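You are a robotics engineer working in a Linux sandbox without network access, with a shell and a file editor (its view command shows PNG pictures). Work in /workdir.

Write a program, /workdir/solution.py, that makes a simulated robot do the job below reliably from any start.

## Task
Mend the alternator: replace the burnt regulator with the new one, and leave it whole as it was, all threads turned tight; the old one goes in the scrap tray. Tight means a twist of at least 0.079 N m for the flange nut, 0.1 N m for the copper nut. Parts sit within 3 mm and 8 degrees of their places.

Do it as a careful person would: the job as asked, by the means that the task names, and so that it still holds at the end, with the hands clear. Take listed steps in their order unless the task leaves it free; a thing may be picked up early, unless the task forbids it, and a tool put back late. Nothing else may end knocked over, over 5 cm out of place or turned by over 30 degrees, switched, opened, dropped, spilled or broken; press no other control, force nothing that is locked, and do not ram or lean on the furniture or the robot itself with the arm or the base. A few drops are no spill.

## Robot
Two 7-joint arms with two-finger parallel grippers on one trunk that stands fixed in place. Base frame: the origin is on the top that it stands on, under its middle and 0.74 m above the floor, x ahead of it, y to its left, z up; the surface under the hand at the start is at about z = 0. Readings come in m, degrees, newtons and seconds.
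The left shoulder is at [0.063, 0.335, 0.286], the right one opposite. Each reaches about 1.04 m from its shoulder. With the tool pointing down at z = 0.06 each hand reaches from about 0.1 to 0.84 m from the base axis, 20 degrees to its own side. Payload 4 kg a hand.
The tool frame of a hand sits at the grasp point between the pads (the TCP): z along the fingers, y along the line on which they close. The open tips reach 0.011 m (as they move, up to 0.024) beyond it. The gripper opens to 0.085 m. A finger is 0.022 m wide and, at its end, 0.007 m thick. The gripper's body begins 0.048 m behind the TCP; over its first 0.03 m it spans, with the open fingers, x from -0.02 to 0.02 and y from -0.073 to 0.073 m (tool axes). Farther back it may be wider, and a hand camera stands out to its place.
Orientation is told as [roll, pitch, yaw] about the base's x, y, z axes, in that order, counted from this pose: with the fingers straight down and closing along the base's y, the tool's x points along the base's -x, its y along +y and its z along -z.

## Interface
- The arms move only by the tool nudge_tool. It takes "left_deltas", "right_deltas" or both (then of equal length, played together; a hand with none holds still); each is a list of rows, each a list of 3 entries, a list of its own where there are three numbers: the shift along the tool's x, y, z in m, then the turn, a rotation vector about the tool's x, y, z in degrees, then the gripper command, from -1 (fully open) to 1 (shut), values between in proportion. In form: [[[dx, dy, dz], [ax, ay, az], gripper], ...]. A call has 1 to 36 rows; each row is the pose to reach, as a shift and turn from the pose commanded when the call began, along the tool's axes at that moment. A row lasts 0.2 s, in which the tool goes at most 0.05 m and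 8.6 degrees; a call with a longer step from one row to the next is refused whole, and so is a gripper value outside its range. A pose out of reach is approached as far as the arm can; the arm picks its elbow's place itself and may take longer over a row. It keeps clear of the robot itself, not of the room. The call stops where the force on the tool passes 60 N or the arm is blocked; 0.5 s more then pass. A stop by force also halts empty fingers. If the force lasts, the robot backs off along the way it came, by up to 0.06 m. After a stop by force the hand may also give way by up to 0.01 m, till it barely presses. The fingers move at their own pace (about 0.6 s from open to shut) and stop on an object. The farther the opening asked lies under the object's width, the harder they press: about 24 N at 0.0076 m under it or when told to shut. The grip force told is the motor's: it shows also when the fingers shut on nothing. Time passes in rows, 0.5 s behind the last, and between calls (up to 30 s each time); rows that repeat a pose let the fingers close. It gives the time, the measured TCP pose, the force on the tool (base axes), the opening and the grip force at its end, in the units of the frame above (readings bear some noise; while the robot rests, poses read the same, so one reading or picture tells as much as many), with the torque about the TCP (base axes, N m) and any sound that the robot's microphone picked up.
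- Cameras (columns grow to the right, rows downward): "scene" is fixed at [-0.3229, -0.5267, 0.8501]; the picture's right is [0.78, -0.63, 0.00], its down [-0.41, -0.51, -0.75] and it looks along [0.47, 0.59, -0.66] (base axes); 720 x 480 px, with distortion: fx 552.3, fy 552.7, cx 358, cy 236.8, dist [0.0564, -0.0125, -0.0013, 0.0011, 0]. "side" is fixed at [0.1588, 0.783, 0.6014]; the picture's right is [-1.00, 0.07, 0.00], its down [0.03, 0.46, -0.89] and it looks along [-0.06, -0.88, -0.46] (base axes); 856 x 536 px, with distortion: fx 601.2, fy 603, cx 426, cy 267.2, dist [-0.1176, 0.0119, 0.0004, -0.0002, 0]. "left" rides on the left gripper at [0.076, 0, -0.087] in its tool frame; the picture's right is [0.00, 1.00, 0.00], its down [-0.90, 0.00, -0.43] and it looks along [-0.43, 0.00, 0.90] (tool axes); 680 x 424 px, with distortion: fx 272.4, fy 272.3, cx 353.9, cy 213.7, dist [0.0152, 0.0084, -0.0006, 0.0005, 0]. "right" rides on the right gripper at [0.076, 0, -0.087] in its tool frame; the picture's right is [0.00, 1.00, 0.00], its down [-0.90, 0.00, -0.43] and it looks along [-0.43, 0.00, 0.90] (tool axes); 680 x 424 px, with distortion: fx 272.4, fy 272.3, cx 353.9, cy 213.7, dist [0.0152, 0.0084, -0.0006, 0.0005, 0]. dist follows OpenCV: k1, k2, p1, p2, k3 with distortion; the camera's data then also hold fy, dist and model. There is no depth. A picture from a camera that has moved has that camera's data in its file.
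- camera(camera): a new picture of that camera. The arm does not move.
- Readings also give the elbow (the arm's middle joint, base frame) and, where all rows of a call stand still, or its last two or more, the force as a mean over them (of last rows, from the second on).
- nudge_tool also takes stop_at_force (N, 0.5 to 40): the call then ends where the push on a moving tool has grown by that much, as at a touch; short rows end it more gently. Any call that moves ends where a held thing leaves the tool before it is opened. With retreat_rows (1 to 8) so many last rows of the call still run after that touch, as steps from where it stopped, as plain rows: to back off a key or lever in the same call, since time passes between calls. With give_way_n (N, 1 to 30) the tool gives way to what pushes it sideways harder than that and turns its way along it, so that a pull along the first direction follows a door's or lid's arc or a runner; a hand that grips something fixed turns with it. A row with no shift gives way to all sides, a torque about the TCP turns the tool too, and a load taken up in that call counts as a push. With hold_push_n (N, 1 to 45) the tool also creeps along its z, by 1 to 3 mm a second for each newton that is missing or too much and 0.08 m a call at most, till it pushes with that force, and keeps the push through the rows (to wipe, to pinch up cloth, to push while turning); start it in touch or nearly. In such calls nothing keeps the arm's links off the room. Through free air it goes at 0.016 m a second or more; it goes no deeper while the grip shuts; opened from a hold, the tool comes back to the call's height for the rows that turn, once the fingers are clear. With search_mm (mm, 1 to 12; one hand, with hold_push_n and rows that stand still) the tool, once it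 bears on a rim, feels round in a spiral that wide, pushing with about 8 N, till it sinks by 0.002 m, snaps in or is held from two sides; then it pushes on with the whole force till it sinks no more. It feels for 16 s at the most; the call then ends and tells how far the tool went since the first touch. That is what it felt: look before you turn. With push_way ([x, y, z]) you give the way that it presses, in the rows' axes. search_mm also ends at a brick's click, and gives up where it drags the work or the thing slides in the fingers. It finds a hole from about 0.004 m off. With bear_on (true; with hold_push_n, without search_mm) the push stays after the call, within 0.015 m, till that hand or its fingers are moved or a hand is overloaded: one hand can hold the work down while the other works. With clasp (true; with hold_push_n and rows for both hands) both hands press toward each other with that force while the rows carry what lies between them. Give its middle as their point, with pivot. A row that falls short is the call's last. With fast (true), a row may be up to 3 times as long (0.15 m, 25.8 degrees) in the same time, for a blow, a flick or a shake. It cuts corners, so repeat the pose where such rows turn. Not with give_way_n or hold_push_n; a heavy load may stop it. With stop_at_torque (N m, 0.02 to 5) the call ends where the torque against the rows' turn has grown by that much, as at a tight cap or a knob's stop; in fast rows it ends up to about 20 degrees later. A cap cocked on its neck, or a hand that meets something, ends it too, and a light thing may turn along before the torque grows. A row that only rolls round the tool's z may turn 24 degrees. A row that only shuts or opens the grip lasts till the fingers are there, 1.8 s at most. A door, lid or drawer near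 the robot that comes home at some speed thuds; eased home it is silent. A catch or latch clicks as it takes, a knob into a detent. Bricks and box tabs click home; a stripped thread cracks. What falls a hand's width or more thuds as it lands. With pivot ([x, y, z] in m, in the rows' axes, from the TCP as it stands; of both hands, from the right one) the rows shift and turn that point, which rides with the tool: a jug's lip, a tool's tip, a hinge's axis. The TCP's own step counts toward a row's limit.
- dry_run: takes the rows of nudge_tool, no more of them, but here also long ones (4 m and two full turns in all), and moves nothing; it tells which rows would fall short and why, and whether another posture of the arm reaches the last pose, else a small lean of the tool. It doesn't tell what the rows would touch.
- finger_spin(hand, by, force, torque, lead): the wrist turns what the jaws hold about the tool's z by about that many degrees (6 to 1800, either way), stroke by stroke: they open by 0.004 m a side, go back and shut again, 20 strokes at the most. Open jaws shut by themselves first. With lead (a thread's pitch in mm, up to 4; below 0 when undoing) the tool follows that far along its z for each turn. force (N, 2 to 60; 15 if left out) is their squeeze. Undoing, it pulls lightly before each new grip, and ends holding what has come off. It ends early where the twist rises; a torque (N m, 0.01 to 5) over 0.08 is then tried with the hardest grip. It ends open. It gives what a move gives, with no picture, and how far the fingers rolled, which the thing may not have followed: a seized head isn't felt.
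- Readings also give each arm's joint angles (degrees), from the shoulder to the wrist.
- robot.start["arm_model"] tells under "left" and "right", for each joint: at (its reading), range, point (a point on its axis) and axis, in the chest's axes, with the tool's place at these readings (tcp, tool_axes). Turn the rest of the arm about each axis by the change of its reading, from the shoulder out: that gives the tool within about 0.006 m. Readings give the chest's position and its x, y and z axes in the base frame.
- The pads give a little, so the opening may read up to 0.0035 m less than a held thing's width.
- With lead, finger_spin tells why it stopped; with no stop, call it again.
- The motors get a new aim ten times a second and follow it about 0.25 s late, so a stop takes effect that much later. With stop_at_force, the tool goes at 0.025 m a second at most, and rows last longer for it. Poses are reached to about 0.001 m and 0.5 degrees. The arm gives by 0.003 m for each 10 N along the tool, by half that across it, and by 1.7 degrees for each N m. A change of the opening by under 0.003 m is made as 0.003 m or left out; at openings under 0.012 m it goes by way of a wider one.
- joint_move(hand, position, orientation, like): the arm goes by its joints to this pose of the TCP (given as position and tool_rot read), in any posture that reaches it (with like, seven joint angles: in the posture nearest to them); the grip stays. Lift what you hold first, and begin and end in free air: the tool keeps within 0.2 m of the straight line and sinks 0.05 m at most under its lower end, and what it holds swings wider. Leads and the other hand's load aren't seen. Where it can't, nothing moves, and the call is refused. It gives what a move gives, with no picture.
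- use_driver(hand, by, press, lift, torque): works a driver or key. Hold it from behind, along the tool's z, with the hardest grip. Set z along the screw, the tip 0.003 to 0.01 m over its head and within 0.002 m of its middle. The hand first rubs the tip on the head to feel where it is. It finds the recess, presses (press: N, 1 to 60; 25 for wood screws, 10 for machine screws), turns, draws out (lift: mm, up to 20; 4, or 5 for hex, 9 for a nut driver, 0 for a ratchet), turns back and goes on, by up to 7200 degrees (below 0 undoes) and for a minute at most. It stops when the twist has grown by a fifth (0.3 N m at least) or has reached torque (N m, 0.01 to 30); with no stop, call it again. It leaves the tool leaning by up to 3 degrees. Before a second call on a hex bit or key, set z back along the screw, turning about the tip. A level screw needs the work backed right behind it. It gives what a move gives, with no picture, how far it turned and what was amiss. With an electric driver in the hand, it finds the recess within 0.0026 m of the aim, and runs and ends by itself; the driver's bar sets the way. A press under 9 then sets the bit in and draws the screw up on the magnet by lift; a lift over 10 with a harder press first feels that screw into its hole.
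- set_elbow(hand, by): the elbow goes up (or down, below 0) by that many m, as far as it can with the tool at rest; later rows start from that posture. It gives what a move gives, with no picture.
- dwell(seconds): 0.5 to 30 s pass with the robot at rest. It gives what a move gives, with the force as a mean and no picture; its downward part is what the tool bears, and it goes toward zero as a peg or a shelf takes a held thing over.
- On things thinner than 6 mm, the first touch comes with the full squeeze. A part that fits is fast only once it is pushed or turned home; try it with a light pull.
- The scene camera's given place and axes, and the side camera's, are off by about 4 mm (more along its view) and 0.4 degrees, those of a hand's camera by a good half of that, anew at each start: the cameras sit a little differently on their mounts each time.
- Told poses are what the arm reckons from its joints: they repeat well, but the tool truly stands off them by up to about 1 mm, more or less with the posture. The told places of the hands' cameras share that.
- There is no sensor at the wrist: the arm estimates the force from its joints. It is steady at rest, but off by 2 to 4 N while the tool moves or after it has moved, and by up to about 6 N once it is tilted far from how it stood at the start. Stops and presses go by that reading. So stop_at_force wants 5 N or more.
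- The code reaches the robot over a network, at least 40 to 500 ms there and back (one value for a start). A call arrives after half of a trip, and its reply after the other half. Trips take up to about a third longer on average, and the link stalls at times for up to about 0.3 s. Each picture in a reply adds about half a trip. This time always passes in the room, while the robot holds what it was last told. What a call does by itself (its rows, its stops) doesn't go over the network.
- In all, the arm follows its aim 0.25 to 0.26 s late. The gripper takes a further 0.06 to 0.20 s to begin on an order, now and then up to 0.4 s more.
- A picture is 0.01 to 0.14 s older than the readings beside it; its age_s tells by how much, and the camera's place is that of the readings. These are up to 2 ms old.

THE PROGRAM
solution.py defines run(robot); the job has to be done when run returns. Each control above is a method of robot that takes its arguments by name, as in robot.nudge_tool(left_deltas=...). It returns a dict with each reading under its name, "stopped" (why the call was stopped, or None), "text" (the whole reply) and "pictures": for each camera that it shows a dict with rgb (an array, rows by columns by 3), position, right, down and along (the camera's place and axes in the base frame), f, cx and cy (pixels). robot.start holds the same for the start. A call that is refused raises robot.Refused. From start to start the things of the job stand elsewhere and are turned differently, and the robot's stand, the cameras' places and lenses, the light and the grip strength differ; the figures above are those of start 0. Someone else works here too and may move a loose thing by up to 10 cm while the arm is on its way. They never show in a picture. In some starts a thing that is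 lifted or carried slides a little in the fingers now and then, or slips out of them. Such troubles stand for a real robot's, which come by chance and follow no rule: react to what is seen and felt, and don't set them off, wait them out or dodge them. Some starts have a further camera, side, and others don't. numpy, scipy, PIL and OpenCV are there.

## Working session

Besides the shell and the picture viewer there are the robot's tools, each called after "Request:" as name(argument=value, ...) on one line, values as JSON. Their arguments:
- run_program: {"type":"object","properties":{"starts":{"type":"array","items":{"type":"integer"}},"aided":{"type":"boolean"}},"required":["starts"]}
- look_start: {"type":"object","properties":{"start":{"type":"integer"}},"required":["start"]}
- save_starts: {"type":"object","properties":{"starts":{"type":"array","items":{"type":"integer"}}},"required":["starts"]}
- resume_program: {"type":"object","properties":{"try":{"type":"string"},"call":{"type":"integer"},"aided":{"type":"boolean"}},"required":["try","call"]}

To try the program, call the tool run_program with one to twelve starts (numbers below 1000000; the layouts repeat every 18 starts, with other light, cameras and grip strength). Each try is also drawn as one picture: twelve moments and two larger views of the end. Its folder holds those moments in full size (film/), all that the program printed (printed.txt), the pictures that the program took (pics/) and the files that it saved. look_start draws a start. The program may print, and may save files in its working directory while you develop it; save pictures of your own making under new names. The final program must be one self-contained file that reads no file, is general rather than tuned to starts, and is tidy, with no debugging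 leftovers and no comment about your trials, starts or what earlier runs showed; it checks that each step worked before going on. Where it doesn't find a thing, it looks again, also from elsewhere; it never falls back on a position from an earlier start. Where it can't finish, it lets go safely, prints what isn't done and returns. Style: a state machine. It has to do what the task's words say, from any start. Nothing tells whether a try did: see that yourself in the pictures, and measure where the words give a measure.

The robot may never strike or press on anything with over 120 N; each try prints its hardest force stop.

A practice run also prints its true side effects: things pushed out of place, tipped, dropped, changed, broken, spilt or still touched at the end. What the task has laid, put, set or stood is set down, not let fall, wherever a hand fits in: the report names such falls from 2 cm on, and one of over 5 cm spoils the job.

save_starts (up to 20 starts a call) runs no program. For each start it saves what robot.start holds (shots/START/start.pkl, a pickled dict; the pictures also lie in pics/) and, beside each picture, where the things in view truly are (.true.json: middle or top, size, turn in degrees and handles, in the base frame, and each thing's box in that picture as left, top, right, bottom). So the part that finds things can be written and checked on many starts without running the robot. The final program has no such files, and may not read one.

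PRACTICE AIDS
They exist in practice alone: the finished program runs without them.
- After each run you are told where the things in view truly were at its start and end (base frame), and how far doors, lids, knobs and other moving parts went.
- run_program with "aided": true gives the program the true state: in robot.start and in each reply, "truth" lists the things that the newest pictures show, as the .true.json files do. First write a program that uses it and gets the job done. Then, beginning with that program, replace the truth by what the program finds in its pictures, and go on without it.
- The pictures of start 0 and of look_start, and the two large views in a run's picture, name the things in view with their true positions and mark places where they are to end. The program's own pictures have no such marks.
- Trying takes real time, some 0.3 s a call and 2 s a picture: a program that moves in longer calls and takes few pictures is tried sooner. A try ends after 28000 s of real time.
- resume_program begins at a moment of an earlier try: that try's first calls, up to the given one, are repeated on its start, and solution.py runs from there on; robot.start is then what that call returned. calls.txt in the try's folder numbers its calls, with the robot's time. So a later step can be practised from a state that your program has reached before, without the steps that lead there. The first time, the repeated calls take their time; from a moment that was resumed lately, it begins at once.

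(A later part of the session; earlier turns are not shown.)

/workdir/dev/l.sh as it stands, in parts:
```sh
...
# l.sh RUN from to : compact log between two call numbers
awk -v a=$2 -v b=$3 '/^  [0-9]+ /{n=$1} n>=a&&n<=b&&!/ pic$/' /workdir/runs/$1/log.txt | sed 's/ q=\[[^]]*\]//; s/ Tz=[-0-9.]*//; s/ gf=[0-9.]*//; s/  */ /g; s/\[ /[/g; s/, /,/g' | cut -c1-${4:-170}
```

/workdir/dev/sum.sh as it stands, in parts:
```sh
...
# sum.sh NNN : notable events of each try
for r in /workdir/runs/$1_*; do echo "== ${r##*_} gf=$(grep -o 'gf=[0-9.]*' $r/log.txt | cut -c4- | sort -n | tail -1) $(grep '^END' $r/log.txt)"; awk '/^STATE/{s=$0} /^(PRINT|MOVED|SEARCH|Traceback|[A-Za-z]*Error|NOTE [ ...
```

```bash
cd /workdir; cp -r src bak/src_030; for s in 108 117 120 107 122; do echo "== $s $(grep '^SURVEY' runs/030_start$s/log.txt)"; awk '/^STATE/{s=$2" "$3" "$4" @"$(NF-4)} /^PRINT/{p=$0} /^NOTE [A-Z]/{print "  "s" | "substr(p,length(p)-55)" | "substr($0,6,110)}' runs/030_start$s/log.txt | sed 's/BACK_OFF//' | head -7 | cut -c1-220; done
```

```text
== 108 SURVEY [151.   69.7   0.    0. ] [422.5  47.5   0.  -17. ] [ 155.  -162.5    0.   -10.5] [   4.  -129.5    0.   130. ] [-1.4  0.3  1.4]
  TAKE_OFF burnt regulator @167 | PRINT burnt regulator: it has slipped out of the fingers | HAND [([0.117, 0.07, 0.147], -90.0, 1)]
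  SCRAP burnt regulator @182 | ft the tool; the commanded pose is now the measured one) | HAND [([0.106, 0.057, 0.143], -30.0, 7)]
  PICK_UP burnt regulator @210 | PRINT burnt regulator: the fingers have met something | LOOSE [([0.108, 0.057, 0.143], -30.0, 8)]
  PICK_UP burnt regulator @245 | PRINT burnt regulator: the fingers have met something | LOOSE [([0.108, 0.057, 0.143], -30.0, 8)]
== 117 SURVEY [151.2  70.1   0.   -0.1] [387.5 102.5   0.  -11. ] [ 142.5 -147.5    0.    16.5] [  10. -125.    0.   -5.] [ 1.1  0.5 -0.6]
  TAKE_OFF insulating bush @62 | PRINT insulating bush: it has slipped out of the fingers | HAND [([0.185, 0.1, 0.167], -88.0, 0)]
  PUT_ASIDE slip ring @171 | ft the tool; the commanded pose is now the measured one) | HAND []
  PICK_UP slip ring @230 | PRINT slip ring guard: no hand can get at it | LOOSE [([0.173, -0.125, 0.018], 122.0, 90)]
  PICK_UP slip ring @265 | PRINT slip ring guard: no hand can get at it | LOOSE [([0.173, -0.125, 0.018], 122.0, 90)]
  PICK_UP slip ring @372 | PRINT slip ring guard: no hand can get at it | LOOSE [([0.173, -0.125, 0.018], 122.0, 90)]
  PICK_UP slip ring @869 | PRINT slip ring guard: the fingers have met something | LOOSE [([0.173, -0.125, 0.018], 122.0, 90)]
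  PICK_UP slip ring @904 | PRINT slip ring guard: the fingers have met something | LOOSE []
== 120 SURVEY [199.3  20.5   0.    0. ] [415.  -22.5   0.   -3. ] [ 192.5 -180.     0.    -3. ] [  43.  -176.     0.    92.5] [ 0.5  2.6 -1.4]
  PUT_ASIDE flange nut @174 | ft the tool; the commanded pose is now the measured one) | HAND [([0.104, -0.02, 0.005], 82.0, 0), ([0.174, -0.02, 0.165], -90.0, 0)]
  PICK_UP flange nut @386 | PRINT flange nut: no hand can get at it | LOOSE [([0.104, -0.02, 0.004], 82.0, 0), ([0.174, -0.02, 0.165], 83.0, 0)]
  PICK_UP flange nut @412 | PRINT flange nut: no hand can get at it | LOOSE [([0.104, -0.02, 0.004], 82.0, 0), ([0.174, -0.02, 0.165], 83.0, 0)]
  PICK_UP flange nut @438 | PRINT flange nut: no hand can get at it | LOOSE [([0.104, -0.02, 0.004], 82.0, 0), ([0.174, -0.02, 0.165], 83.0, 0)]
  PICK_UP flange nut @543 | PRINT flange nut: it is not where it was | LOOSE [([0.104, -0.02, 0.004], 82.0, 0), ([0.174, -0.02, 0.165], 83.0, 0)]
  PICK_UP flange nut @679 | PRINT flange nut: it is not where it was | LOOSE [([0.104, -0.02, 0.004], 82.0, 0), ([0.174, -0.02, 0.165], 83.0, 0)]
  PICK_UP flange nut @808 | PRINT flange nut: no hand can get at it | LOOSE [([0.104, -0.02, 0.004], 82.0, 0), ([0.174, -0.02, 0.165], 83.0, 0)]
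== 107 SURVEY [198.7  19.8   0.   -0.2] [450. -25.   0.  15.] [ 195.  -182.5    0.   -82.5] [  56.5 -122.     0.   -22.5] [-1.2  0.4  2.2]
  PUT_ASIDE flange nut @145 | PRINT flange nut: it does not lie where it was set down | LOOSE [([0.289, 0.203, 0.004], 60.0, 0), ([0.06, -0.208, 0.004], -105.0, 0)]
  PICK_UP flange nut @259 | PRINT flange nut: the fingers have not taken it | LOOSE [([0.289, 0.203, 0.004], 60.0, 0), ([0.06, -0.209, 0.005], -105.0, 0)]
  PICK_UP flange nut @293 | PRINT flange nut: it is not where it was | LOOSE [([0.289, 0.203, 0.004], 60.0, 0), ([0.06, -0.209, 0.004], -105.0, 0)]
== 122 SURVEY [149.8 120.5   0.   -0.1] [462.5 117.5   0.    4. ] [187.5 -60.    0.   85.5] [ 107.5 -203.     0.   -30. ] [-1.9  1.8  4.7]
  FIT new regulator @191 | PRINT new regulator: it does not go on | HAND [([0.114, 0.121, 0.192], -88.0, 3)]
  FIT new regulator @242 | PRINT new regulator: it does not go on | HAND [([0.115, 0.121, 0.191], -88.0, 3)]
  FIT new regulator @293 | PRINT new regulator: it does not go on | HAND [([0.114, 0.121, 0.191], -88.0, 3)]
  FIT new regulator @344 | PRINT new regulator: it does not go on | HAND [([0.114, 0.122, 0.191], -88.0, 3)]
  FIT new regulator @395 | PRINT new regulator: it does not go on | HAND [([0.114, 0.122, 0.193], -88.0, 3)]
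  FIT new regulator @446 | PRINT new regulator: it does not go on | HAND [([0.114, 0.121, 0.191], -88.0, 3)]
  PICK_UP copper nut @654 | PRINT copper nut: it is not where it was | LOOSE [([0.329, 0.1, 0.005], 36.0, 0)]
```

```bash
cd /workdir && wc -l src/*.py && cat src/a_geometry.py src/b_things.py
```

```text
  209 src/a_geometry.py
  178 src/b_things.py
  284 src/c_vision.py
  181 src/d_arm.py
  315 src/e_bench.py
  662 src/f_job.py
 1829 total
"""Mend the alternator: take it apart, swap the regulator and build it up again.

Lengths are millimetres and angles degrees; poses are 4 x 4 matrices in the base frame.
A hand's frame has its origin at the TCP, z up along the fingers and x toward its camera.
A part's frame has its origin in the part's underside.
"""
import collections
import copy
import enum
import itertools
import math
from dataclasses import dataclass, field, replace
from functools import cache, cached_property

import cv2
import numpy as np
from scipy.ndimage import binary_dilation, gaussian_filter
from scipy.optimize import least_squares
from scipy.spatial import ConvexHull
from scipy.spatial.transform import Rotation


class Trouble(Exception):
    """A step has not worked."""


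class NoWay(Trouble):
    """The arm cannot get to a pose."""


# ---------------------------------------------------------------------------- geometry

def wrap(angle):
    return (angle + 180) % 360 - 180


def motion(shift=(0, 0, 0), turn=(0, 0, 0)):
    pose = np.eye(4)
    pose[:3, :3] = Rotation.from_rotvec(turn, degrees=True).as_matrix()
    pose[:3, 3] = shift
    return pose


def frame(x=0, y=0, z=0, yaw=0):
    return motion((x, y, z), (0, 0, yaw))


def inverse(pose):
    return np.linalg.inv(pose)


def apply(pose, points):
    return np.asarray(points) @ pose[:3, :3].T + pose[:3, 3]


def turn_of(pose):
    return Rotation.from_matrix(pose[:3, :3]).as_rotvec(degrees=True)


def yaw_of(pose):
    return math.degrees(math.atan2(pose[1, 0] - pose[0, 1], pose[0, 0] + pose[1, 1]))


def lean_of(pose):
    return turn_of(pose @ frame(yaw=-yaw_of(pose)))


def angle_of(pose):
    return float(np.linalg.norm(turn_of(pose)))


def raised(pose, by):
    return frame(z=by) @ pose


def at_height(pose, z):
    return raised(pose, z - pose[2, 3])


def apart(one, other):
    """The level distance between two poses."""
    return math.dist(one[:2, 3], other[:2, 3])


def circle(x, y, radius, count, start=0, end=360):
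    angles = np.radians(np.linspace(start, end, count, endpoint=end - start < 360))
    return np.c_[x + radius * np.cos(angles), y + radius * np.sin(angles)]


def level(outline, z):
    return np.c_[outline, np.full(len(outline), float(z))]


def lattice(*axes):
    return np.stack(np.meshgrid(*axes, indexing="ij"), -1).reshape(-1, len(axes))


def rectangle(xs, ys):
    return lattice(xs, ys)[[0, 1, 3, 2, 0]]


def between(start, end, spacing):
    count = max(1, int(np.linalg.norm(np.subtract(end, start)) / spacing))
    return np.linspace(start, end, 2 * count + 1)[1::2]


class Solid:
    """A convex body, spanned by its corners."""

    def __init__(self, corners):
        self.corners = np.asarray(corners, float)
        self.hull = ConvexHull(self.corners)
        planes = np.unique(self.hull.equations.round(4) + 0.0, axis=0).astype(np.float32)
        self.normals, self.offsets = planes[:, :3], planes[:, 3]

    def moved(self, pose):
        return Solid(apply(pose, self.corners))

    def gap(self, points):
        """How far the points at least lie outside."""
        return (points @ self.normals.T + self.offsets).max(-1)

    def blocks(self, eye, points, swell=0.0):
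        """Whether the body, swollen by so much, stands between the eye and each point."""
        height = (self.normals @ eye + self.offsets - swell).astype(np.float32)
        climb = (points - eye).astype(np.float32) @ self.normals.T
        crossing = -height / np.where(climb == 0, 1e-9, climb)
        enter = np.where(climb < 0, crossing, 0).max(-1)
        leave = np.where(climb >= 0, crossing, 1).min(-1)
        return np.maximum(enter, 0) < np.minimum(leave, 1)

    def skin(self, spacing):
        pairs = {tuple(sorted(pair)) for face in self.hull.simplices
                 for pair in itertools.combinations(face, 2)}
        lines = [between(self.corners[a], self.corners[b], spacing) for a, b in pairs]
        return np.vstack([self.corners, *lines])


def box(xs, ys, zs):
    return Solid(lattice(xs, ys, zs))


def column(outline, bottom, top):
    return Solid(np.vstack([level(outline, bottom), level(outline, top)]))


class Shape:
    """How a thing looks: the solids that hide things, and the edges that show."""

    def __init__(self, spacing=1.5):
        self.spacing, self.pose = spacing, np.eye(4)
        self.solids, self.barrels, self.points, self.tangents = [], [], [], []

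    def line(self, *corners):
        for start, end in zip(corners, corners[1:]):
            points, way = between(start, end, self.spacing), np.subtract(end, start)
            self.points.extend(points)
            self.tangents.extend([way / np.linalg.norm(way)] * len(points))
        return self

    def ring(self, x, y, radius, z):
        count = max(16, int(2 * math.pi * radius / self.spacing))
        self.points.extend(level(circle(x, y, radius, count), z))
        self.tangents.extend(level(circle(0, 0, 1, count, 90, 450), 0))
        return self

    def cylinder(self, x, y, radius, bottom, top):
        self.solids.append(column(circle(x, y, radius, 20), bottom, top))
        self.barrels.append((x, y, radius, bottom, top))
        return self.ring(x, y, radius, bottom).ring(x, y, radius, top)

    def prism(self, outline, bottom, top):
        self.solids.append(column(outline, bottom, top))
        for corner in outline:
            self.line((*corner, bottom), (*corner, top))
        closed = [*outline, outline[0]]
        return self.line(*level(closed, bottom)).line(*level(closed, top))

    def block(self, xs, ys, zs):
        return self.prism(rectangle(xs, ys)[:4], *zs)

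    def moved(self, pose):
        shape = copy.copy(self)
        shape.pose = pose @ self.pose
        return shape

    @property
    def outline(self):
        return apply(self.pose, self.points)

    @property
    def radius(self):
        return np.linalg.norm(self.outline[:, :2], axis=1).max()

    def edges(self, eye):
        """Points on the edges that are seen from the eye, and the edges' ways there."""
        eye, up = apply(inverse(self.pose), eye), self.pose[2, :3]
        sides = Shape(self.spacing)
        for x, y, radius, bottom, top in self.barrels:
            toward = math.degrees(math.atan2(eye[1] - y, eye[0] - x))
            aside = math.degrees(math.acos(min(1, radius / math.dist(eye[:2], (x, y)))))
            for spot in circle(x, y, radius, 2, toward - aside, toward + aside):
                sides.line((*spot, bottom), (*spot, top))
        points = np.array(self.points + sides.points)
        shown = np.ones(len(points), bool)
        for solid in self.solids:
            shown &= ~solid.blocks(eye, points + 0.3 * up, swell=-0.1)
        tangents = np.array(self.tangents + sides.tangents)
        return apply(self.pose, points[shown]), tangents[shown] @ self.pose[:3, :3].T


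# ---------------------------------------------------------------------------- the things

STUDS = ((-26.4, 39.9), (-26.4, -39.9))
TERMINAL = (34.6, 30.0)
COVER_SEAT, COVER_TOP, HUB_TOP = 129.0, 161.0, 134.0
COVER_SLOTS = (10, -10, -30, -50, -70, -90, -150, -170, 170, 150, 95, 75)
COVER_LABEL = (21.2, 46.2)
TRAY_FLOOR, TRAY_RIM = 4.0, 30.0
LEAFLET_FRONT, LEAFLET_HEIGHT, LEAFLET_SLOPE = -96.5, 265.0, 0.6


def cover_shape(z=0.0):
    shape = Shape(2.5).cylinder(0, 0, 64.3, z, z + 32).cylinder(0, 0, 13.6, z + 32, z + 48)
    for yaw, side in itertools.product(COVER_SLOTS, (-1, 1)):
        shape.line(*apply(frame(yaw=yaw), [(25, 1.9 * side, z + 32), (53, 3.2 * side, z + 32)]))
    return shape


def nut_shape(flange, flats, bore, x=0.0, y=0.0, z=0.0, shape=None):
    shape = (shape or Shape(1.0)).ring(x, y, flange / 2, z + 0.6)
    shape.solids.append(column(circle(x, y, flats / 2, 12), z, z + 8.8))
    return shape.ring(x, y, flats / 2 - 0.1, z + 8.8).ring(x, y, bore / 2 + 0.15, z + 8.8)


def lying_nut_shape(flange, flats, bore, on_flat):
    shape = Shape(1.0).cylinder(0, 0, flange / 2, 0, 1.2)
    if on_flat:
        shape.prism(circle(0, 0, 0.565 * flats, 6, 30, 390), 1.2, 8.6)
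    else:
        shape.cylinder(0, 0, 0.53 * flats, 1.2, 8.6)
    return shape.ring(0, 0, bore / 2 + 0.15, 0).ring(0, 0, bore / 2 + 0.15, 8.6)


def bush_shape():
    return Shape(1.0).cylinder(0, 0, 10.4, 0, 11.7).ring(0, 0, 4.4, 0).ring(0, 0, 4.4, 11.7)


def whole_shape():
    """The alternator's top with all parts on it."""
    shape = cover_shape(COVER_SEAT).cylinder(*TERMINAL, 10.4, COVER_TOP, COVER_TOP + 11.7)
    for stud in STUDS:
        nut_shape(14, 10, 6, *stud, COVER_TOP, shape)
    return nut_shape(17, 13, 8, *TERMINAL, COVER_TOP + 12, shape)


def regulator_shape():
    shape = (Shape().block((-17.6, 8.4), (-21.6, 21.6), (0, 16.3))
             .block((-29, -16), (-10.5, 10.5), (2, 13))
             .block((8.6, 16.5), (-7, 7), (2, 18))
             .block((-4.8, 4.8), (-34, 34), (0, 8.8)))
    for _, y in STUDS:
        shape.cylinder(0, y, 6.4, 0, 24).ring(0, y, 3.5, 0).ring(0, y, 3.5, 24)
    for y in np.arange(-3, 4) * 6.0:
        shape.line(*level(rectangle((-16, 6.5), (y - 0.8, y + 0.8)), 21.6))
    return shape


def guard_shape():
    outer, inner = (circle(0, 0, radius, 11, -115, 115) for radius in (12.4, 8.1))
    lid = np.vstack([outer, [(-17.5, 6.2), (-17.5, -6.2)]])
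    shape = Shape().line(*level([*lid, lid[0]], 23)).line(*level([*lid[-3:], lid[0]], 20))
    shape.line(*level([*outer, *inner[::-1], outer[0]], 0))
    for corner in (*outer[[0, -1]], *inner[[0, -1]]):
        shape.line((*corner, 0), (*corner, 20))
    shape.barrels.append((0, 0, 12.4, 0, 23))
    shape.solids.append(column(lid, 20, 23))
    shape.solids.extend(column([*outer[k:k + 2], *inner[k:k + 2]], 0, 23) for k in range(10))
    return shape


def on_leaflet(spots):
    y, z = np.array(spots, float).T
    return np.c_[LEAFLET_FRONT + LEAFLET_SLOPE * z, y, z]


ALTERNATOR_SOLIDS = (box((-76, 76), (-101, 101), (0, 12)), box((-18, 18), (-94, 94), (0, 50)),
                     column(circle(0, 0, 67, 16), 0, 178),
                     column(circle(*TERMINAL, 11, 8), 0, 188))
TOP_SOLIDS = (*(column(circle(*stud, 7, 8), 0, 173) for stud in STUDS),
              column(circle(*TERMINAL, 11, 8), 0, 188), column(circle(0, 0, 14, 8), 0, 177))
BOLT_SOLIDS = tuple(column(circle(*spot, 8, 8), 0, 21) for spot in lattice((-60, 60), (-85, 85)))
TRAY_WALLS = tuple([box((56 * side, 61 * side), (-81, 81), (0, TRAY_RIM)) for side in (-1, 1)]
                   + [box((-61, 61), (76 * side, 81 * side), (0, TRAY_RIM)) for side in (-1, 1)])
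TRAY_SOLID = box((-61, 61), (-81, 81), (0, TRAY_RIM))
LEAFLET_SOLID = Solid([(x, y, z) for y in (-211, 211) for x, z in (
    (LEAFLET_FRONT, 0), (LEAFLET_FRONT + LEAFLET_SLOPE * LEAFLET_HEIGHT, LEAFLET_HEIGHT),
    (97, LEAFLET_HEIGHT), (97, 0))])
WALL_SOLID = box((0, 60), (-900, 900), (0, 1000))
POST_SOLIDS = (column(circle(0, 0, 50, 12), 0, 75), box((-112, 74), (-28, 28), (65, 105)),
               column(circle(-73, 0, 37, 8), 70, 125),
               Solid(np.vstack([level(circle(4, 0, 25, 8), 100),
                                level(circle(-186, 0, 25, 8), 800)])))


def finger_reach(opening):
    """How far the fingertips stand beyond the TCP."""
    return 24 - 57 + math.sqrt(57 ** 2 - (opening / 2 - 5) ** 2)


def finger_solids(opening):
    tip, solids = -finger_reach(opening), [box((-20, 20), (-22, 22), (48, 90))]
    for side in (-1, 1):
        inner = opening / 2 * side
        solids += [box((-11, 11), (inner, inner + 7.5 * side), (tip, tip + 38)),
                   box((-11, 11), (inner + 5 * side, inner + 15 * side), (tip + 17, tip + 45)),
                   Solid(np.vstack([
                       lattice((-19, 19), (inner + 4 * side, inner + 30 * side), (tip + 38,)),
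                       lattice((-19, 19), (10 * side, 73 * side), (74, 88))]))]
    return solids


WRIST_SOLIDS = (column(circle(0, 0, 43, 10), 88, 330), box((57, 103), (-22, 22), (77, 120)),
                box((30, 93), (-48, 48), (136, 168)), box((-58, -35), (-21, 21), (84, 126)))


# ---------------------------------------------------------------------------- colours

def ramp(values, low, high):
    return np.clip((values - low) / (high - low), 0, 1)


def dark(r, g, b):
    return 1 - ramp(np.maximum(np.maximum(r, g), b), 0.4, 0.55)


def red(r, g, b):
    return ramp((r - np.maximum(g, b)) / (r + 0.1), 0.12, 0.3) * ramp((b - g) / (r + 0.1), -0.2, -0.1)


def yellow(r, g, b):
    return ramp((g - b) / (r + 0.1), 0.2, 0.35)


def blue(r, g, b):
    return ramp((b - np.maximum(r, g)) / (b + 0.1), 0.08, 0.2)


def teal(r, g, b):
    return ramp((np.minimum(g, b) - r) / (g + 0.1), 0.2, 0.35)


@dataclass
class Pattern:
    """Spots of a thing that have a colour, and spots about it that have not."""
    colour: object
    inside: np.ndarray
    outside: np.ndarray
    blur: float
    step: float
    yaws: tuple = (0,)


COVER_PATTERN = Pattern(
    dark, level(np.vstack([circle(0, 0, 18, 6), circle(0, 0, 40, 10), circle(0, 0, 58, 20)]), COVER_TOP),
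    level(circle(0, 0, 74, 24), COVER_TOP), 3, 4)
LEAFLET_PATTERN = Pattern(
    red, on_leaflet([(163, 180), (140, 170), (112, 175), (18, 173), (-12, 169), (18, 97), (-12, 93),
                     (152, 96), (124, 91), (24, 32), (2, 23), (-22, 28), (-94, 64), (-94, 22),
                     (-172, 64), (-172, 22)]),
    on_leaflet([(190, 185), (70, 178), (-55, 175), (70, 100), (-55, 100), (190, 100), (70, 28),
                (-62, 35), (-133, 42), (-200, 42), (140, 148), (2, 146), (-133, 90), (140, 65)]),
    3, 10, tuple(range(-60, 61, 4)))
WALL_PATTERN = Pattern(
    teal, level(lattice((4, 12, 30), range(-380, -200, 20)), 0),
    level(lattice((-4, -12, -30), range(-380, -200, 20)), 0), 1, 10)
TRAY_PATTERN = Pattern(
    yellow, level(lattice((-48, -24, 0, 24, 48), (-68, -34, 0, 34, 68)), 20),
    level(np.vstack([lattice((-70, 70), range(-70, 71, 28)), lattice(range(-50, 51, 25), (-90, 90))]), 20),
    3, 10, tuple(range(-90, 90, 6)))
REGULATOR_PATTERN = Pattern(
    blue, np.vstack([level(lattice((-15, -4, 7), (-19, -9, 0, 9, 19)), 14),
                     level(lattice((-26, -21), (-7, 0, 7)), 12), [(12, 0, 16)],
                     level(lattice((-2, 2), (-31, -26, 26, 31)), 8)]),
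    level([(-35, 0), (22, 0), *lattice((-25, 15), (-17, 17)), *lattice((-14, 12), (-30, 30)),
           (0, -50), (0, 50)], 8),
    1, 6, tuple(range(-180, 180, 10)))
```

```bash
cd /workdir && cat src/f_job.py | head -420
```

```text
# ---------------------------------------------------------------------------- the job

SURVEY_VIEWS = [frame(x, y, 380, -90) for x, y in ((330, 170), (305, -205), (120, -225), (170, 100))]
MORE_VIEWS = [frame(x, y, 330, -60) for x, y in ((250, -40), (150, -120), (290, 270), (400, 40))]
SWEEP = [frame(x, y) for x, y in lattice(range(30, 551, 130), range(-330, 451, 130))]
STROKE = 240
FEELERS = ((0, 0), (1.3, 0), (-1.3, 0), (0, 1.3), (0, -1.3), (2.6, 0), (-2.6, 0))
MOST_TRIES = 12


class State(enum.Enum):
    (SURVEY, NEXT, TAKE_OFF, PICK_UP, PUT_ASIDE, TURN_OVER, SCRAP, FIT, TIGHTEN,
     SEARCH, BACK_OFF, INSPECT, GIVE_UP, DONE) = range(14)


class Job:
    """The state machine. Each state is a method that does one step and names the next state."""

    def __init__(self, robot):
        self.left, self.right = Arm(robot, "left"), Arm(robot, "right")
        self.arm = self.right
        self.cover = Part("alternator cover", (COVER,), frame(z=COVER_SEAT))
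        self.layers = [
            Part("copper nut", COPPER_NUT_RESTS, frame(*TERMINAL, COVER_TOP + 12)),
            Part("insulating bush", BUSH_RESTS, frame(*TERMINAL, COVER_TOP)),
            *(Part("flange nut", FLANGE_NUT_RESTS, frame(*stud, COVER_TOP)) for stud in STUDS),
            self.cover, Part("slip ring guard", GUARD_RESTS, frame(z=HUB_TOP))]
        self.burnt = Part("burnt regulator", BURNT_RESTS, frame(STUDS[0][0], 0, HUB_TOP))
        self.new = Part("new regulator", NEW_RESTS, self.burnt.seat, Place.UNKNOWN)
        self.bench = Bench([*self.layers, self.burnt, self.new])
        self.part = self.grasp = self.grip = None
        self.felt, self.trims = [], 0

    def run(self):
        state, visits = State.SURVEY, collections.Counter()
        while state is not State.DONE:
            visits[state, self.part] += 1
            if state in (State.BACK_OFF, State.PICK_UP) and visits[state, self.part] > MOST_TRIES:
                state = State.GIVE_UP
            try:
                state = self.step(state)
            except Exception as trouble:
                print(f"{self.part.name if self.part else 'survey'}: {trouble}")
                state = State.BACK_OFF

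    def step(self, state):
        return getattr(self, state.name.lower())()

    # ------------------------------------------------------------------------ states

    def survey(self):
        arm, bench = self.use(self.left), self.bench
        views = [self.view(pose) for pose in SURVEY_VIEWS]
        bench.wall = bench.leaflet = bench.tray = None
        bench.alternator = guess = self.find(views, "alternator", COVER_PATTERN, POST_SOLIDS)
        bench.leaflet = self.find(views, "leaflet", LEAFLET_PATTERN, bench.landmarks())
        bench.wall = self.find(views, "wall", WALL_PATTERN, bench.landmarks(), (450, 800, -5, 5))
        close = [self.view(arm.with_wrist(at_height(guess, z), wrist) @ frame(x=-15))
                 for z, wrist in ((270, 0), (220, 120), (220, 0), (220, -120))]
        bench.alternator, share = calibrate(close, [views[0], views[3]], guess)
        if share < 0.55:
            raise Trouble("the alternator is not seen well")
        bench.tray = self.find(views, "scrap tray", TRAY_PATTERN, bench.landmarks())
        self.new.pose = self.find(views, "new regulator", REGULATOR_PATTERN, bench.landmarks())
        self.new.place = Place.LOOSE
        bench.bare = bare_table(views, bench.CELLS, bench.landmarks())
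        for body in bench.lying():
            bench.bare |= body.gap(bench.CELLS) < 8
        bench.kept_free = [COVER.bodies[0].moved(self.parking(self.cover, COVER.grasps[0]))]
        return State.NEXT

    def next(self):
        if self.burnt.on_top:
            self.part = next(part for part in (*self.layers, self.burnt) if part.on_top)
            return State.TAKE_OFF if self.part.place is Place.SEAT else State.PICK_UP
        if self.burnt.place is not Place.TRAY:
            self.part = self.burnt
            return State.PICK_UP
        for self.part in (self.new, *reversed(self.layers)):
            if self.part.place is not Place.SEAT:
                return State.PICK_UP
            if self.part.rise is not None:
                return State.TAKE_OFF
        return State.INSPECT

    def take_off(self):
        part = self.part
        self.use(self.left)
        if part.kind.pitch:
            self.unscrew()
        else:
            self.grasp = self.best_grasp(self.left, part.kind.grasps, self.seat(part))
            self.take(self.seat(part))
        self.lift()
        if part.kind.pitch:
            self.trim_camera()
        return self.errand()

    def pick_up(self):
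        self.locate()
        self.take(self.part.pose)
        self.lift()
        return self.errand()

    def put_aside(self):
        if self.part is self.cover:
            self.bench.kept_free = []
        pose = self.parking(self.part, self.grasp)
        self.bench.spoilt.append(pose)
        self.set_down(pose, Place.LOOSE)
        self.bench.spoilt.pop()
        return State.NEXT

    def turn_over(self):
        arm, part, release = self.arm, self.part, self.leaning_release()
        pose = self.turning_spot(release)
        hand = pose @ release.pose
        self.bench.spoilt.append(pose)
        *way, upright = arm.righting(hand)
        self.travel(upright)
        lowered = arm.lean(way[::-1]) and (arm.feel(hand, step=5, force=7) or arm.pose[2, 3] < hand[2, 3] + 8)
        if lowered and self.holds():
            self.bench.spoilt.pop()
            part.pose, part.place = pose, Place.UNKNOWN
            arm.set_jaws(release.opening)
            arm.go(arm.aim @ frame(z=30), step=10)
        arm.play(arm.righting(arm.aim))
        if part.place is Place.HAND:
            raise Trouble("it has not been turned over")
        return State.SEARCH

    def scrap(self):
        self.find_tray()
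        middle, obstacles = raised(self.bench.tray, TRAY_FLOOR), self.bench.obstacles()
        poses = [middle @ frame(yaw=yaw) @ frame(x=6) for yaw in range(0, 360, 15)]
        best = max(poses, key=lambda pose: self.merit(self.arm, pose, self.grasp, obstacles))
        self.set_down(best, Place.TRAY)
        return State.NEXT

    def fit(self):
        arm, part, kind = self.arm, self.part, self.part.kind
        seat = self.seat(part)
        if kind.round:
            seat = arm.with_wrist(seat, STROKE / 2 if kind.pitch else 0) @ frame(yaw=-yaw_of(self.grip))
        self.travel(raised(seat @ self.grip, kind.travel))
        taken = self.grip
        for feeler in FEELERS:
            self.grip = self.seen_grip(taken)
            goal = raised(seat, kind.thread) @ self.grip @ frame(*feeler)
            arm.go(at_height(goal, self.clear_height()), step=10)
            arm.go(at_height(goal, self.clear_height()))
            arm.feel(raised(goal, -2))
            self.check_hold()
            if arm.pose[2, 3] < goal[2, 3] + (2.8 if kind.pitch else 5):
                break
            arm.go(at_height(arm.aim, self.clear_height()), step=5)
        else:
            raise Trouble("it does not go on")
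        part.place, part.pose = Place.SEAT, seat
        if kind.pitch:
            part.rise = kind.thread
            return State.TIGHTEN
        self.let_go()
        self.confirm_seat()
        return State.NEXT

    def tighten(self):
        arm, part, kind = self.arm, self.part, self.part.kind
        while part.rise > 1.3 * kind.pitch:
            self.stroke(-STROKE)
            self.regrip_nut(STROKE if part.rise > 1.3 * kind.pitch else STROKE / 2)
        for _ in range(5):
            if arm.spin(360, kind.pitch, 0.12):
                break
        part.rise = 0.0
        self.regrip_nut(60 * round(1 - arm.wrist / 60))
        self.find_flats()
        if arm.pose[2, 3] > (self.seat(part) @ self.grasp.pose)[2, 3] + 2.5:
            raise Trouble("it has stuck above its seat")
        self.turn_till_jaws_part()
        self.let_go()
        part.rise = None
        return State.NEXT

    def search(self):
        part = self.part
        if part.pose[2, 3] > 100 and apart(part.pose, self.bench.alternator) < 120 and self.find_on_stud():
            return State.NEXT
        for poses in self.search_rounds():
            self.use(self.left)
            pictures = [picture for picture in map(self.view_if_possible, poses) if picture]
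            if any(map(self.recognise, self.likely_places(pictures))):
                return State.NEXT
        print(f"{part.name}: it is not to be found")
        return State.GIVE_UP

    def back_off(self):
        part = self.part
        if part is None:
            return State.SURVEY
        if part.place is Place.HAND:
            if self.holds():
                return State.PUT_ASIDE
            part.pose = self.arm.pose @ inverse(self.grip)
        elif part.place is Place.SEAT:
            part.pose = self.seat(part)
        elif part.place is Place.LOOSE:
            part.misses.append((part.kind, part.pose))
        part.place = Place.UNKNOWN
        self.let_go()
        return State.SEARCH

    def inspect(self):
        self.use(self.left)
        self.part, in_tray = self.burnt, inverse(self.bench.tray) @ self.burnt.pose
        picture = self.find_tray()
        guesses = self.bench.tray @ in_tray, self.bench.tray @ frame(yaw=180) @ in_tray
        if all(sight(picture, self.burnt.kind, guess, (4, 4, 0, 0, 0, 5)) is None for guess in guesses):
            raise Trouble("it is not in the tray")
        self.withdraw()
        print("The alternator is mended.")
        return State.DONE

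    def give_up(self):
        for _ in range(3):
            try:
                if self.laden and self.holds():
                    self.put_aside()
                self.let_go()
                self.withdraw()
                break
            except Exception as trouble:
                print(f"letting go: {trouble}")
        if self.burnt.place is not Place.TRAY:
            print("Not done: the burnt regulator is not in the scrap tray.")
        for part in (self.new, *reversed(self.layers)):
            if part.place is not Place.SEAT:
                print(f"Not done: the {part.name} is not in its place.")
            elif part.rise is not None:
                print(f"Not done: the {part.name} is not tight.")
        return State.DONE

    # ------------------------------------------------------------------------ looking

    def view(self, pose):
        self.travel(pose)
        return self.arm.look()

    def view_if_possible(self, pose):
        try:
            return self.view(pose)
        except NoWay:
            return None

    def find(self, views, name, pattern, screens, area=WORK_AREA):
        """Finds a thing by its colours in these pictures, to which more are added if need be."""
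        for pose in [None, *MORE_VIEWS, *SURVEY_VIEWS]:
            if pose is not None:
                views.append(self.view(pose))
            found, score = search(views, pattern, area, screens)
            if score > 0.45:
                return found
        raise Trouble(f"the {name} is not to be seen")

    def find_tray(self):
        bench, screens = self.bench, self.bench.on_alternator(ALTERNATOR_SOLIDS)
        views = [self.view(bench.lookout(self.arm, bench.tray, 200))]
        bench.tray = self.find(views, "scrap tray", TRAY_PATTERN, screens, about(bench.tray, 120))
        return views[-1]

    def locate(self):
        """Brings a hand over the loose part, and follows it if it has been moved."""
        part = self.part
        for _ in range(4):
            way = self.way_to_take()
            if way is None:
                raise Trouble("no hand can get at it")
            self.use(way[0])
            self.grasp = way[1]
            self.travel(raised(part.pose @ self.grasp.pose, HOVER), self.grasp.opening)
            slack = (3, 3, 0, 0, 0, 8) if abs(lean_of(part.pose)).max() < 0.01 else (2, 2, 2, 3, 3, 4)
            before, least = part.pose, 0.65 if part.kind.tilt else 0.85
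            pose = sight(self.arm.look(), part.kind, before, slack, least=least)
            if pose is None:
                raise Trouble("it is not where it was")
            part.pose = pose
            if apart(pose, before) < 4 and angle_of(inverse(before) @ pose) < 8:
                return
        raise Trouble("it is not seen clearly")

    def seen_grip(self, taken):
        """How the part sits in the fingers, in which it may have turned or slid down since it was taken."""
        self.check_hold()
        kind, picture = self.part.kind, self.arm.look()
        pads, expected = picture.hand @ frame(z=-18), picture.hand @ inverse(taken)
        for down in (1.5, 0.1):
            slack = (1.5, 0.2, down, 0, 0, 0) if kind.round else (1.5, 0.3, down, 2, 4, 4)
            pose = sight(picture, kind, expected, slack, pads)
            if pose is not None and (pose @ inverse(expected) @ pads)[2, 3] < pads[2, 3] + 0.8:
                return inverse(pose) @ picture.hand
        return taken

    def trim_camera(self):
        """Mends the camera's place by a nut that is known to be in the middle of the fingers."""
        arm, picture = self.arm, self.arm.look()
        pose = sight(picture, self.part.kind, picture.hand @ inverse(self.grip), (1, 1, 0, 0, 0, 0))
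        if pose is not None and apart(pose, picture.hand) < 2.5:
            self.trims += 1
            shift = -(inverse(picture.hand) @ pose)[:2, 3] / self.trims
            arm.mount_error = inverse(arm.mount) @ frame(*shift) @ arm.mount @ arm.mount_error

    def confirm_seat(self):
        part = self.part
        slack = (0.4, 0.4, 2.5, 0, 0, 0) if part.kind.round else (0.7, 0.7, 2, 2, 2, 4)
        pose = sight(self.arm.look(), part.kind, self.seat(part), slack)
        if pose is None or not self.sits(pose):
            raise Trouble("it does not sit in its place")

    def sits(self, pose):
        """Whether the part is seen in its seat. A picture tells a small part's height only roughly."""
        kind, miss = self.part.kind, inverse(self.seat(self.part)) @ pose
        return (np.linalg.norm(miss[:2, 3]) < 3 and abs(miss[2, 3]) < (3 if kind.shape.radius > 30 else 7)
                and (kind.round or abs(yaw_of(miss)) < 5 and angle_of(miss) < 7))

    def find_on_stud(self):
        """Looks whether the lost part is in its seat, or on the way down to it."""
        part, kind, seat = self.part, self.part.rests[0], self.seat(self.part)
        picture = self.view(self.bench.lookout(self.use(self.left), seat, part.look_height))
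        slack = (0.5, 0.5, 4, 0, 0, 0) if kind.round else (1.5, 1.5, 5, 4, 4, 6)
        pose = sight(picture, kind, raised(seat, 5), slack, least=1.35 if kind is GUARD else 1.1)
        if pose is None or part.missed(kind, pose) >= 2:
            return False
        part.kind = kind
        if kind.pitch:
            part.rise = np.clip(pose[2, 3] - seat[2, 3] - 0.5, 0, kind.thread)
        part.pose, part.place = pose, Place.SEAT if kind.pitch or self.sits(pose) else Place.LOOSE
        return True

    def search_rounds(self):
        """Poses from which to look for the lost part: about where it was, from high up, then all over."""
        last = at_height(self.part.pose, 0)
        near = [last @ frame(*spot) for spot in [(0, 0), *circle(0, 0, 100, 4)]]
        yield [self.bench.lookout(self.left, spot, 220) for spot in near]
        yield MORE_VIEWS + SURVEY_VIEWS
        spots = sorted(SWEEP, key=lambda spot: apart(spot, last))
        for first in range(0, len(spots), 4):
            yield [self.bench.lookout(self.left, spot, 150, (60, -60, 0)) for spot in spots[first:first + 4]]

    def likely_places(self, pictures):
        """Where the pictures show something like the lost part; what is new on the table comes first."""
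        part, bench, likely = self.part, self.bench, []
        top = COVER_TOP if self.cover.place is Place.SEAT else HUB_TOP
        grounds = [(picture, bench.ground(part, picture.eye, top)) for picture in pictures]
        matches = [(score + 0.2 * bench.was_bare(pose) - apart(pose, part.pose) / 2000, pose)
                   for (picture, places), kind in itertools.product(grounds, part.rests)
                   for score, pose in scan(picture, kind, places) if part.missed(kind, pose) < 2]
        for _, pose in sorted(matches, key=lambda match: -match[0]):
            if all(apart(pose, other) > 10 for other in likely):
                likely.append(pose)
        return likely[:6]

    def likely_rests(self, pictures, guess, slack):
        """Score, kind and pose for each way the part may lie, the best first. A side shows faintly."""
        part, ways = self.part, []
        for kind in part.rests:
            score, pose = rate_in_all(pictures, kind, guess, slack)
            on_side, misses = bool(kind.tilt) and not kind.round, part.missed(kind, pose)
            if misses < 2:
                ways.append((score + 0.2 * (on_side - misses), kind, pose))
        return sorted(ways, key=lambda way: -way[0])

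    def recognise(self, guess):
        """Looks closely, from up to three sides, whether the lost part lies here, and how."""
        part, bench, pictures, ways = self.part, self.bench, [], []
        slack = (2.5, 2.5, 0, 0, 0, 60) if guess[2, 3] != HUB_TOP else (3, 3, 5, 6, 6, 60)
        arm = self.use(self.right if bench.lookout(self.left, guess, part.look_height) is None else self.left)
        for wrists in ((0, 40, -40), (120, 80), (-120, -80)):
            if picture := self.view_if_possible(bench.lookout(arm, guess, part.look_height, wrists)):
                pictures.append(picture)
                ways = self.likely_rests(pictures, guess, slack)
                if not ways or not 0.7 <= ways[0][0] <= max([1.1] + [way[0] for way in ways[1:]]) + 0.25:
                    break
        if not ways:
            return False
        score, kind, pose = ways[0]
        if score < (0.85 if bench.was_bare(pose) else 1.15) or not bench.vacant(part, pose[None, :3, 3], 0):
            return False
        part.kind, part.pose, part.place = kind, pose, Place.LOOSE
        in_tray = TRAY_SOLID.moved(bench.tray).gap(apply(pose, kind.skin) + (0, 0, 1)).max() < 0
        if part is self.burnt and in_tray and self.way_to_take() is None:
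            part.place = Place.TRAY
        return True

    # ------------------------------------------------------------------------ handling

    def seat(self, part):
        return self.bench.alternator @ part.seat

    def clear_height(self):
        """The hand's height at which what it holds is clear of the studs."""
        return (self.seat(self.part) @ self.grip)[2, 3] + self.part.kind.travel

    def errand(self):
        """What is to be done with the part in the hand."""
        if self.part is self.burnt:
            return State.SCRAP if self.arm is self.left else State.PUT_ASIDE
        if not self.grasp.serves or self.arm is self.right:
            return State.PUT_ASIDE
        if self.part.kind.tilt:
            return State.TURN_OVER
        return State.PUT_ASIDE if self.burnt.on_top else State.FIT

    def travel(self, goal, jaws=None):
        """Goes to a pose by a clear way, with what the hand holds."""
        arm = self.arm
        if goal is None:
            raise NoWay("the arm cannot get there")
        load = [apply(inverse(self.grip), self.part.kind.skin)] if self.laden else []
```

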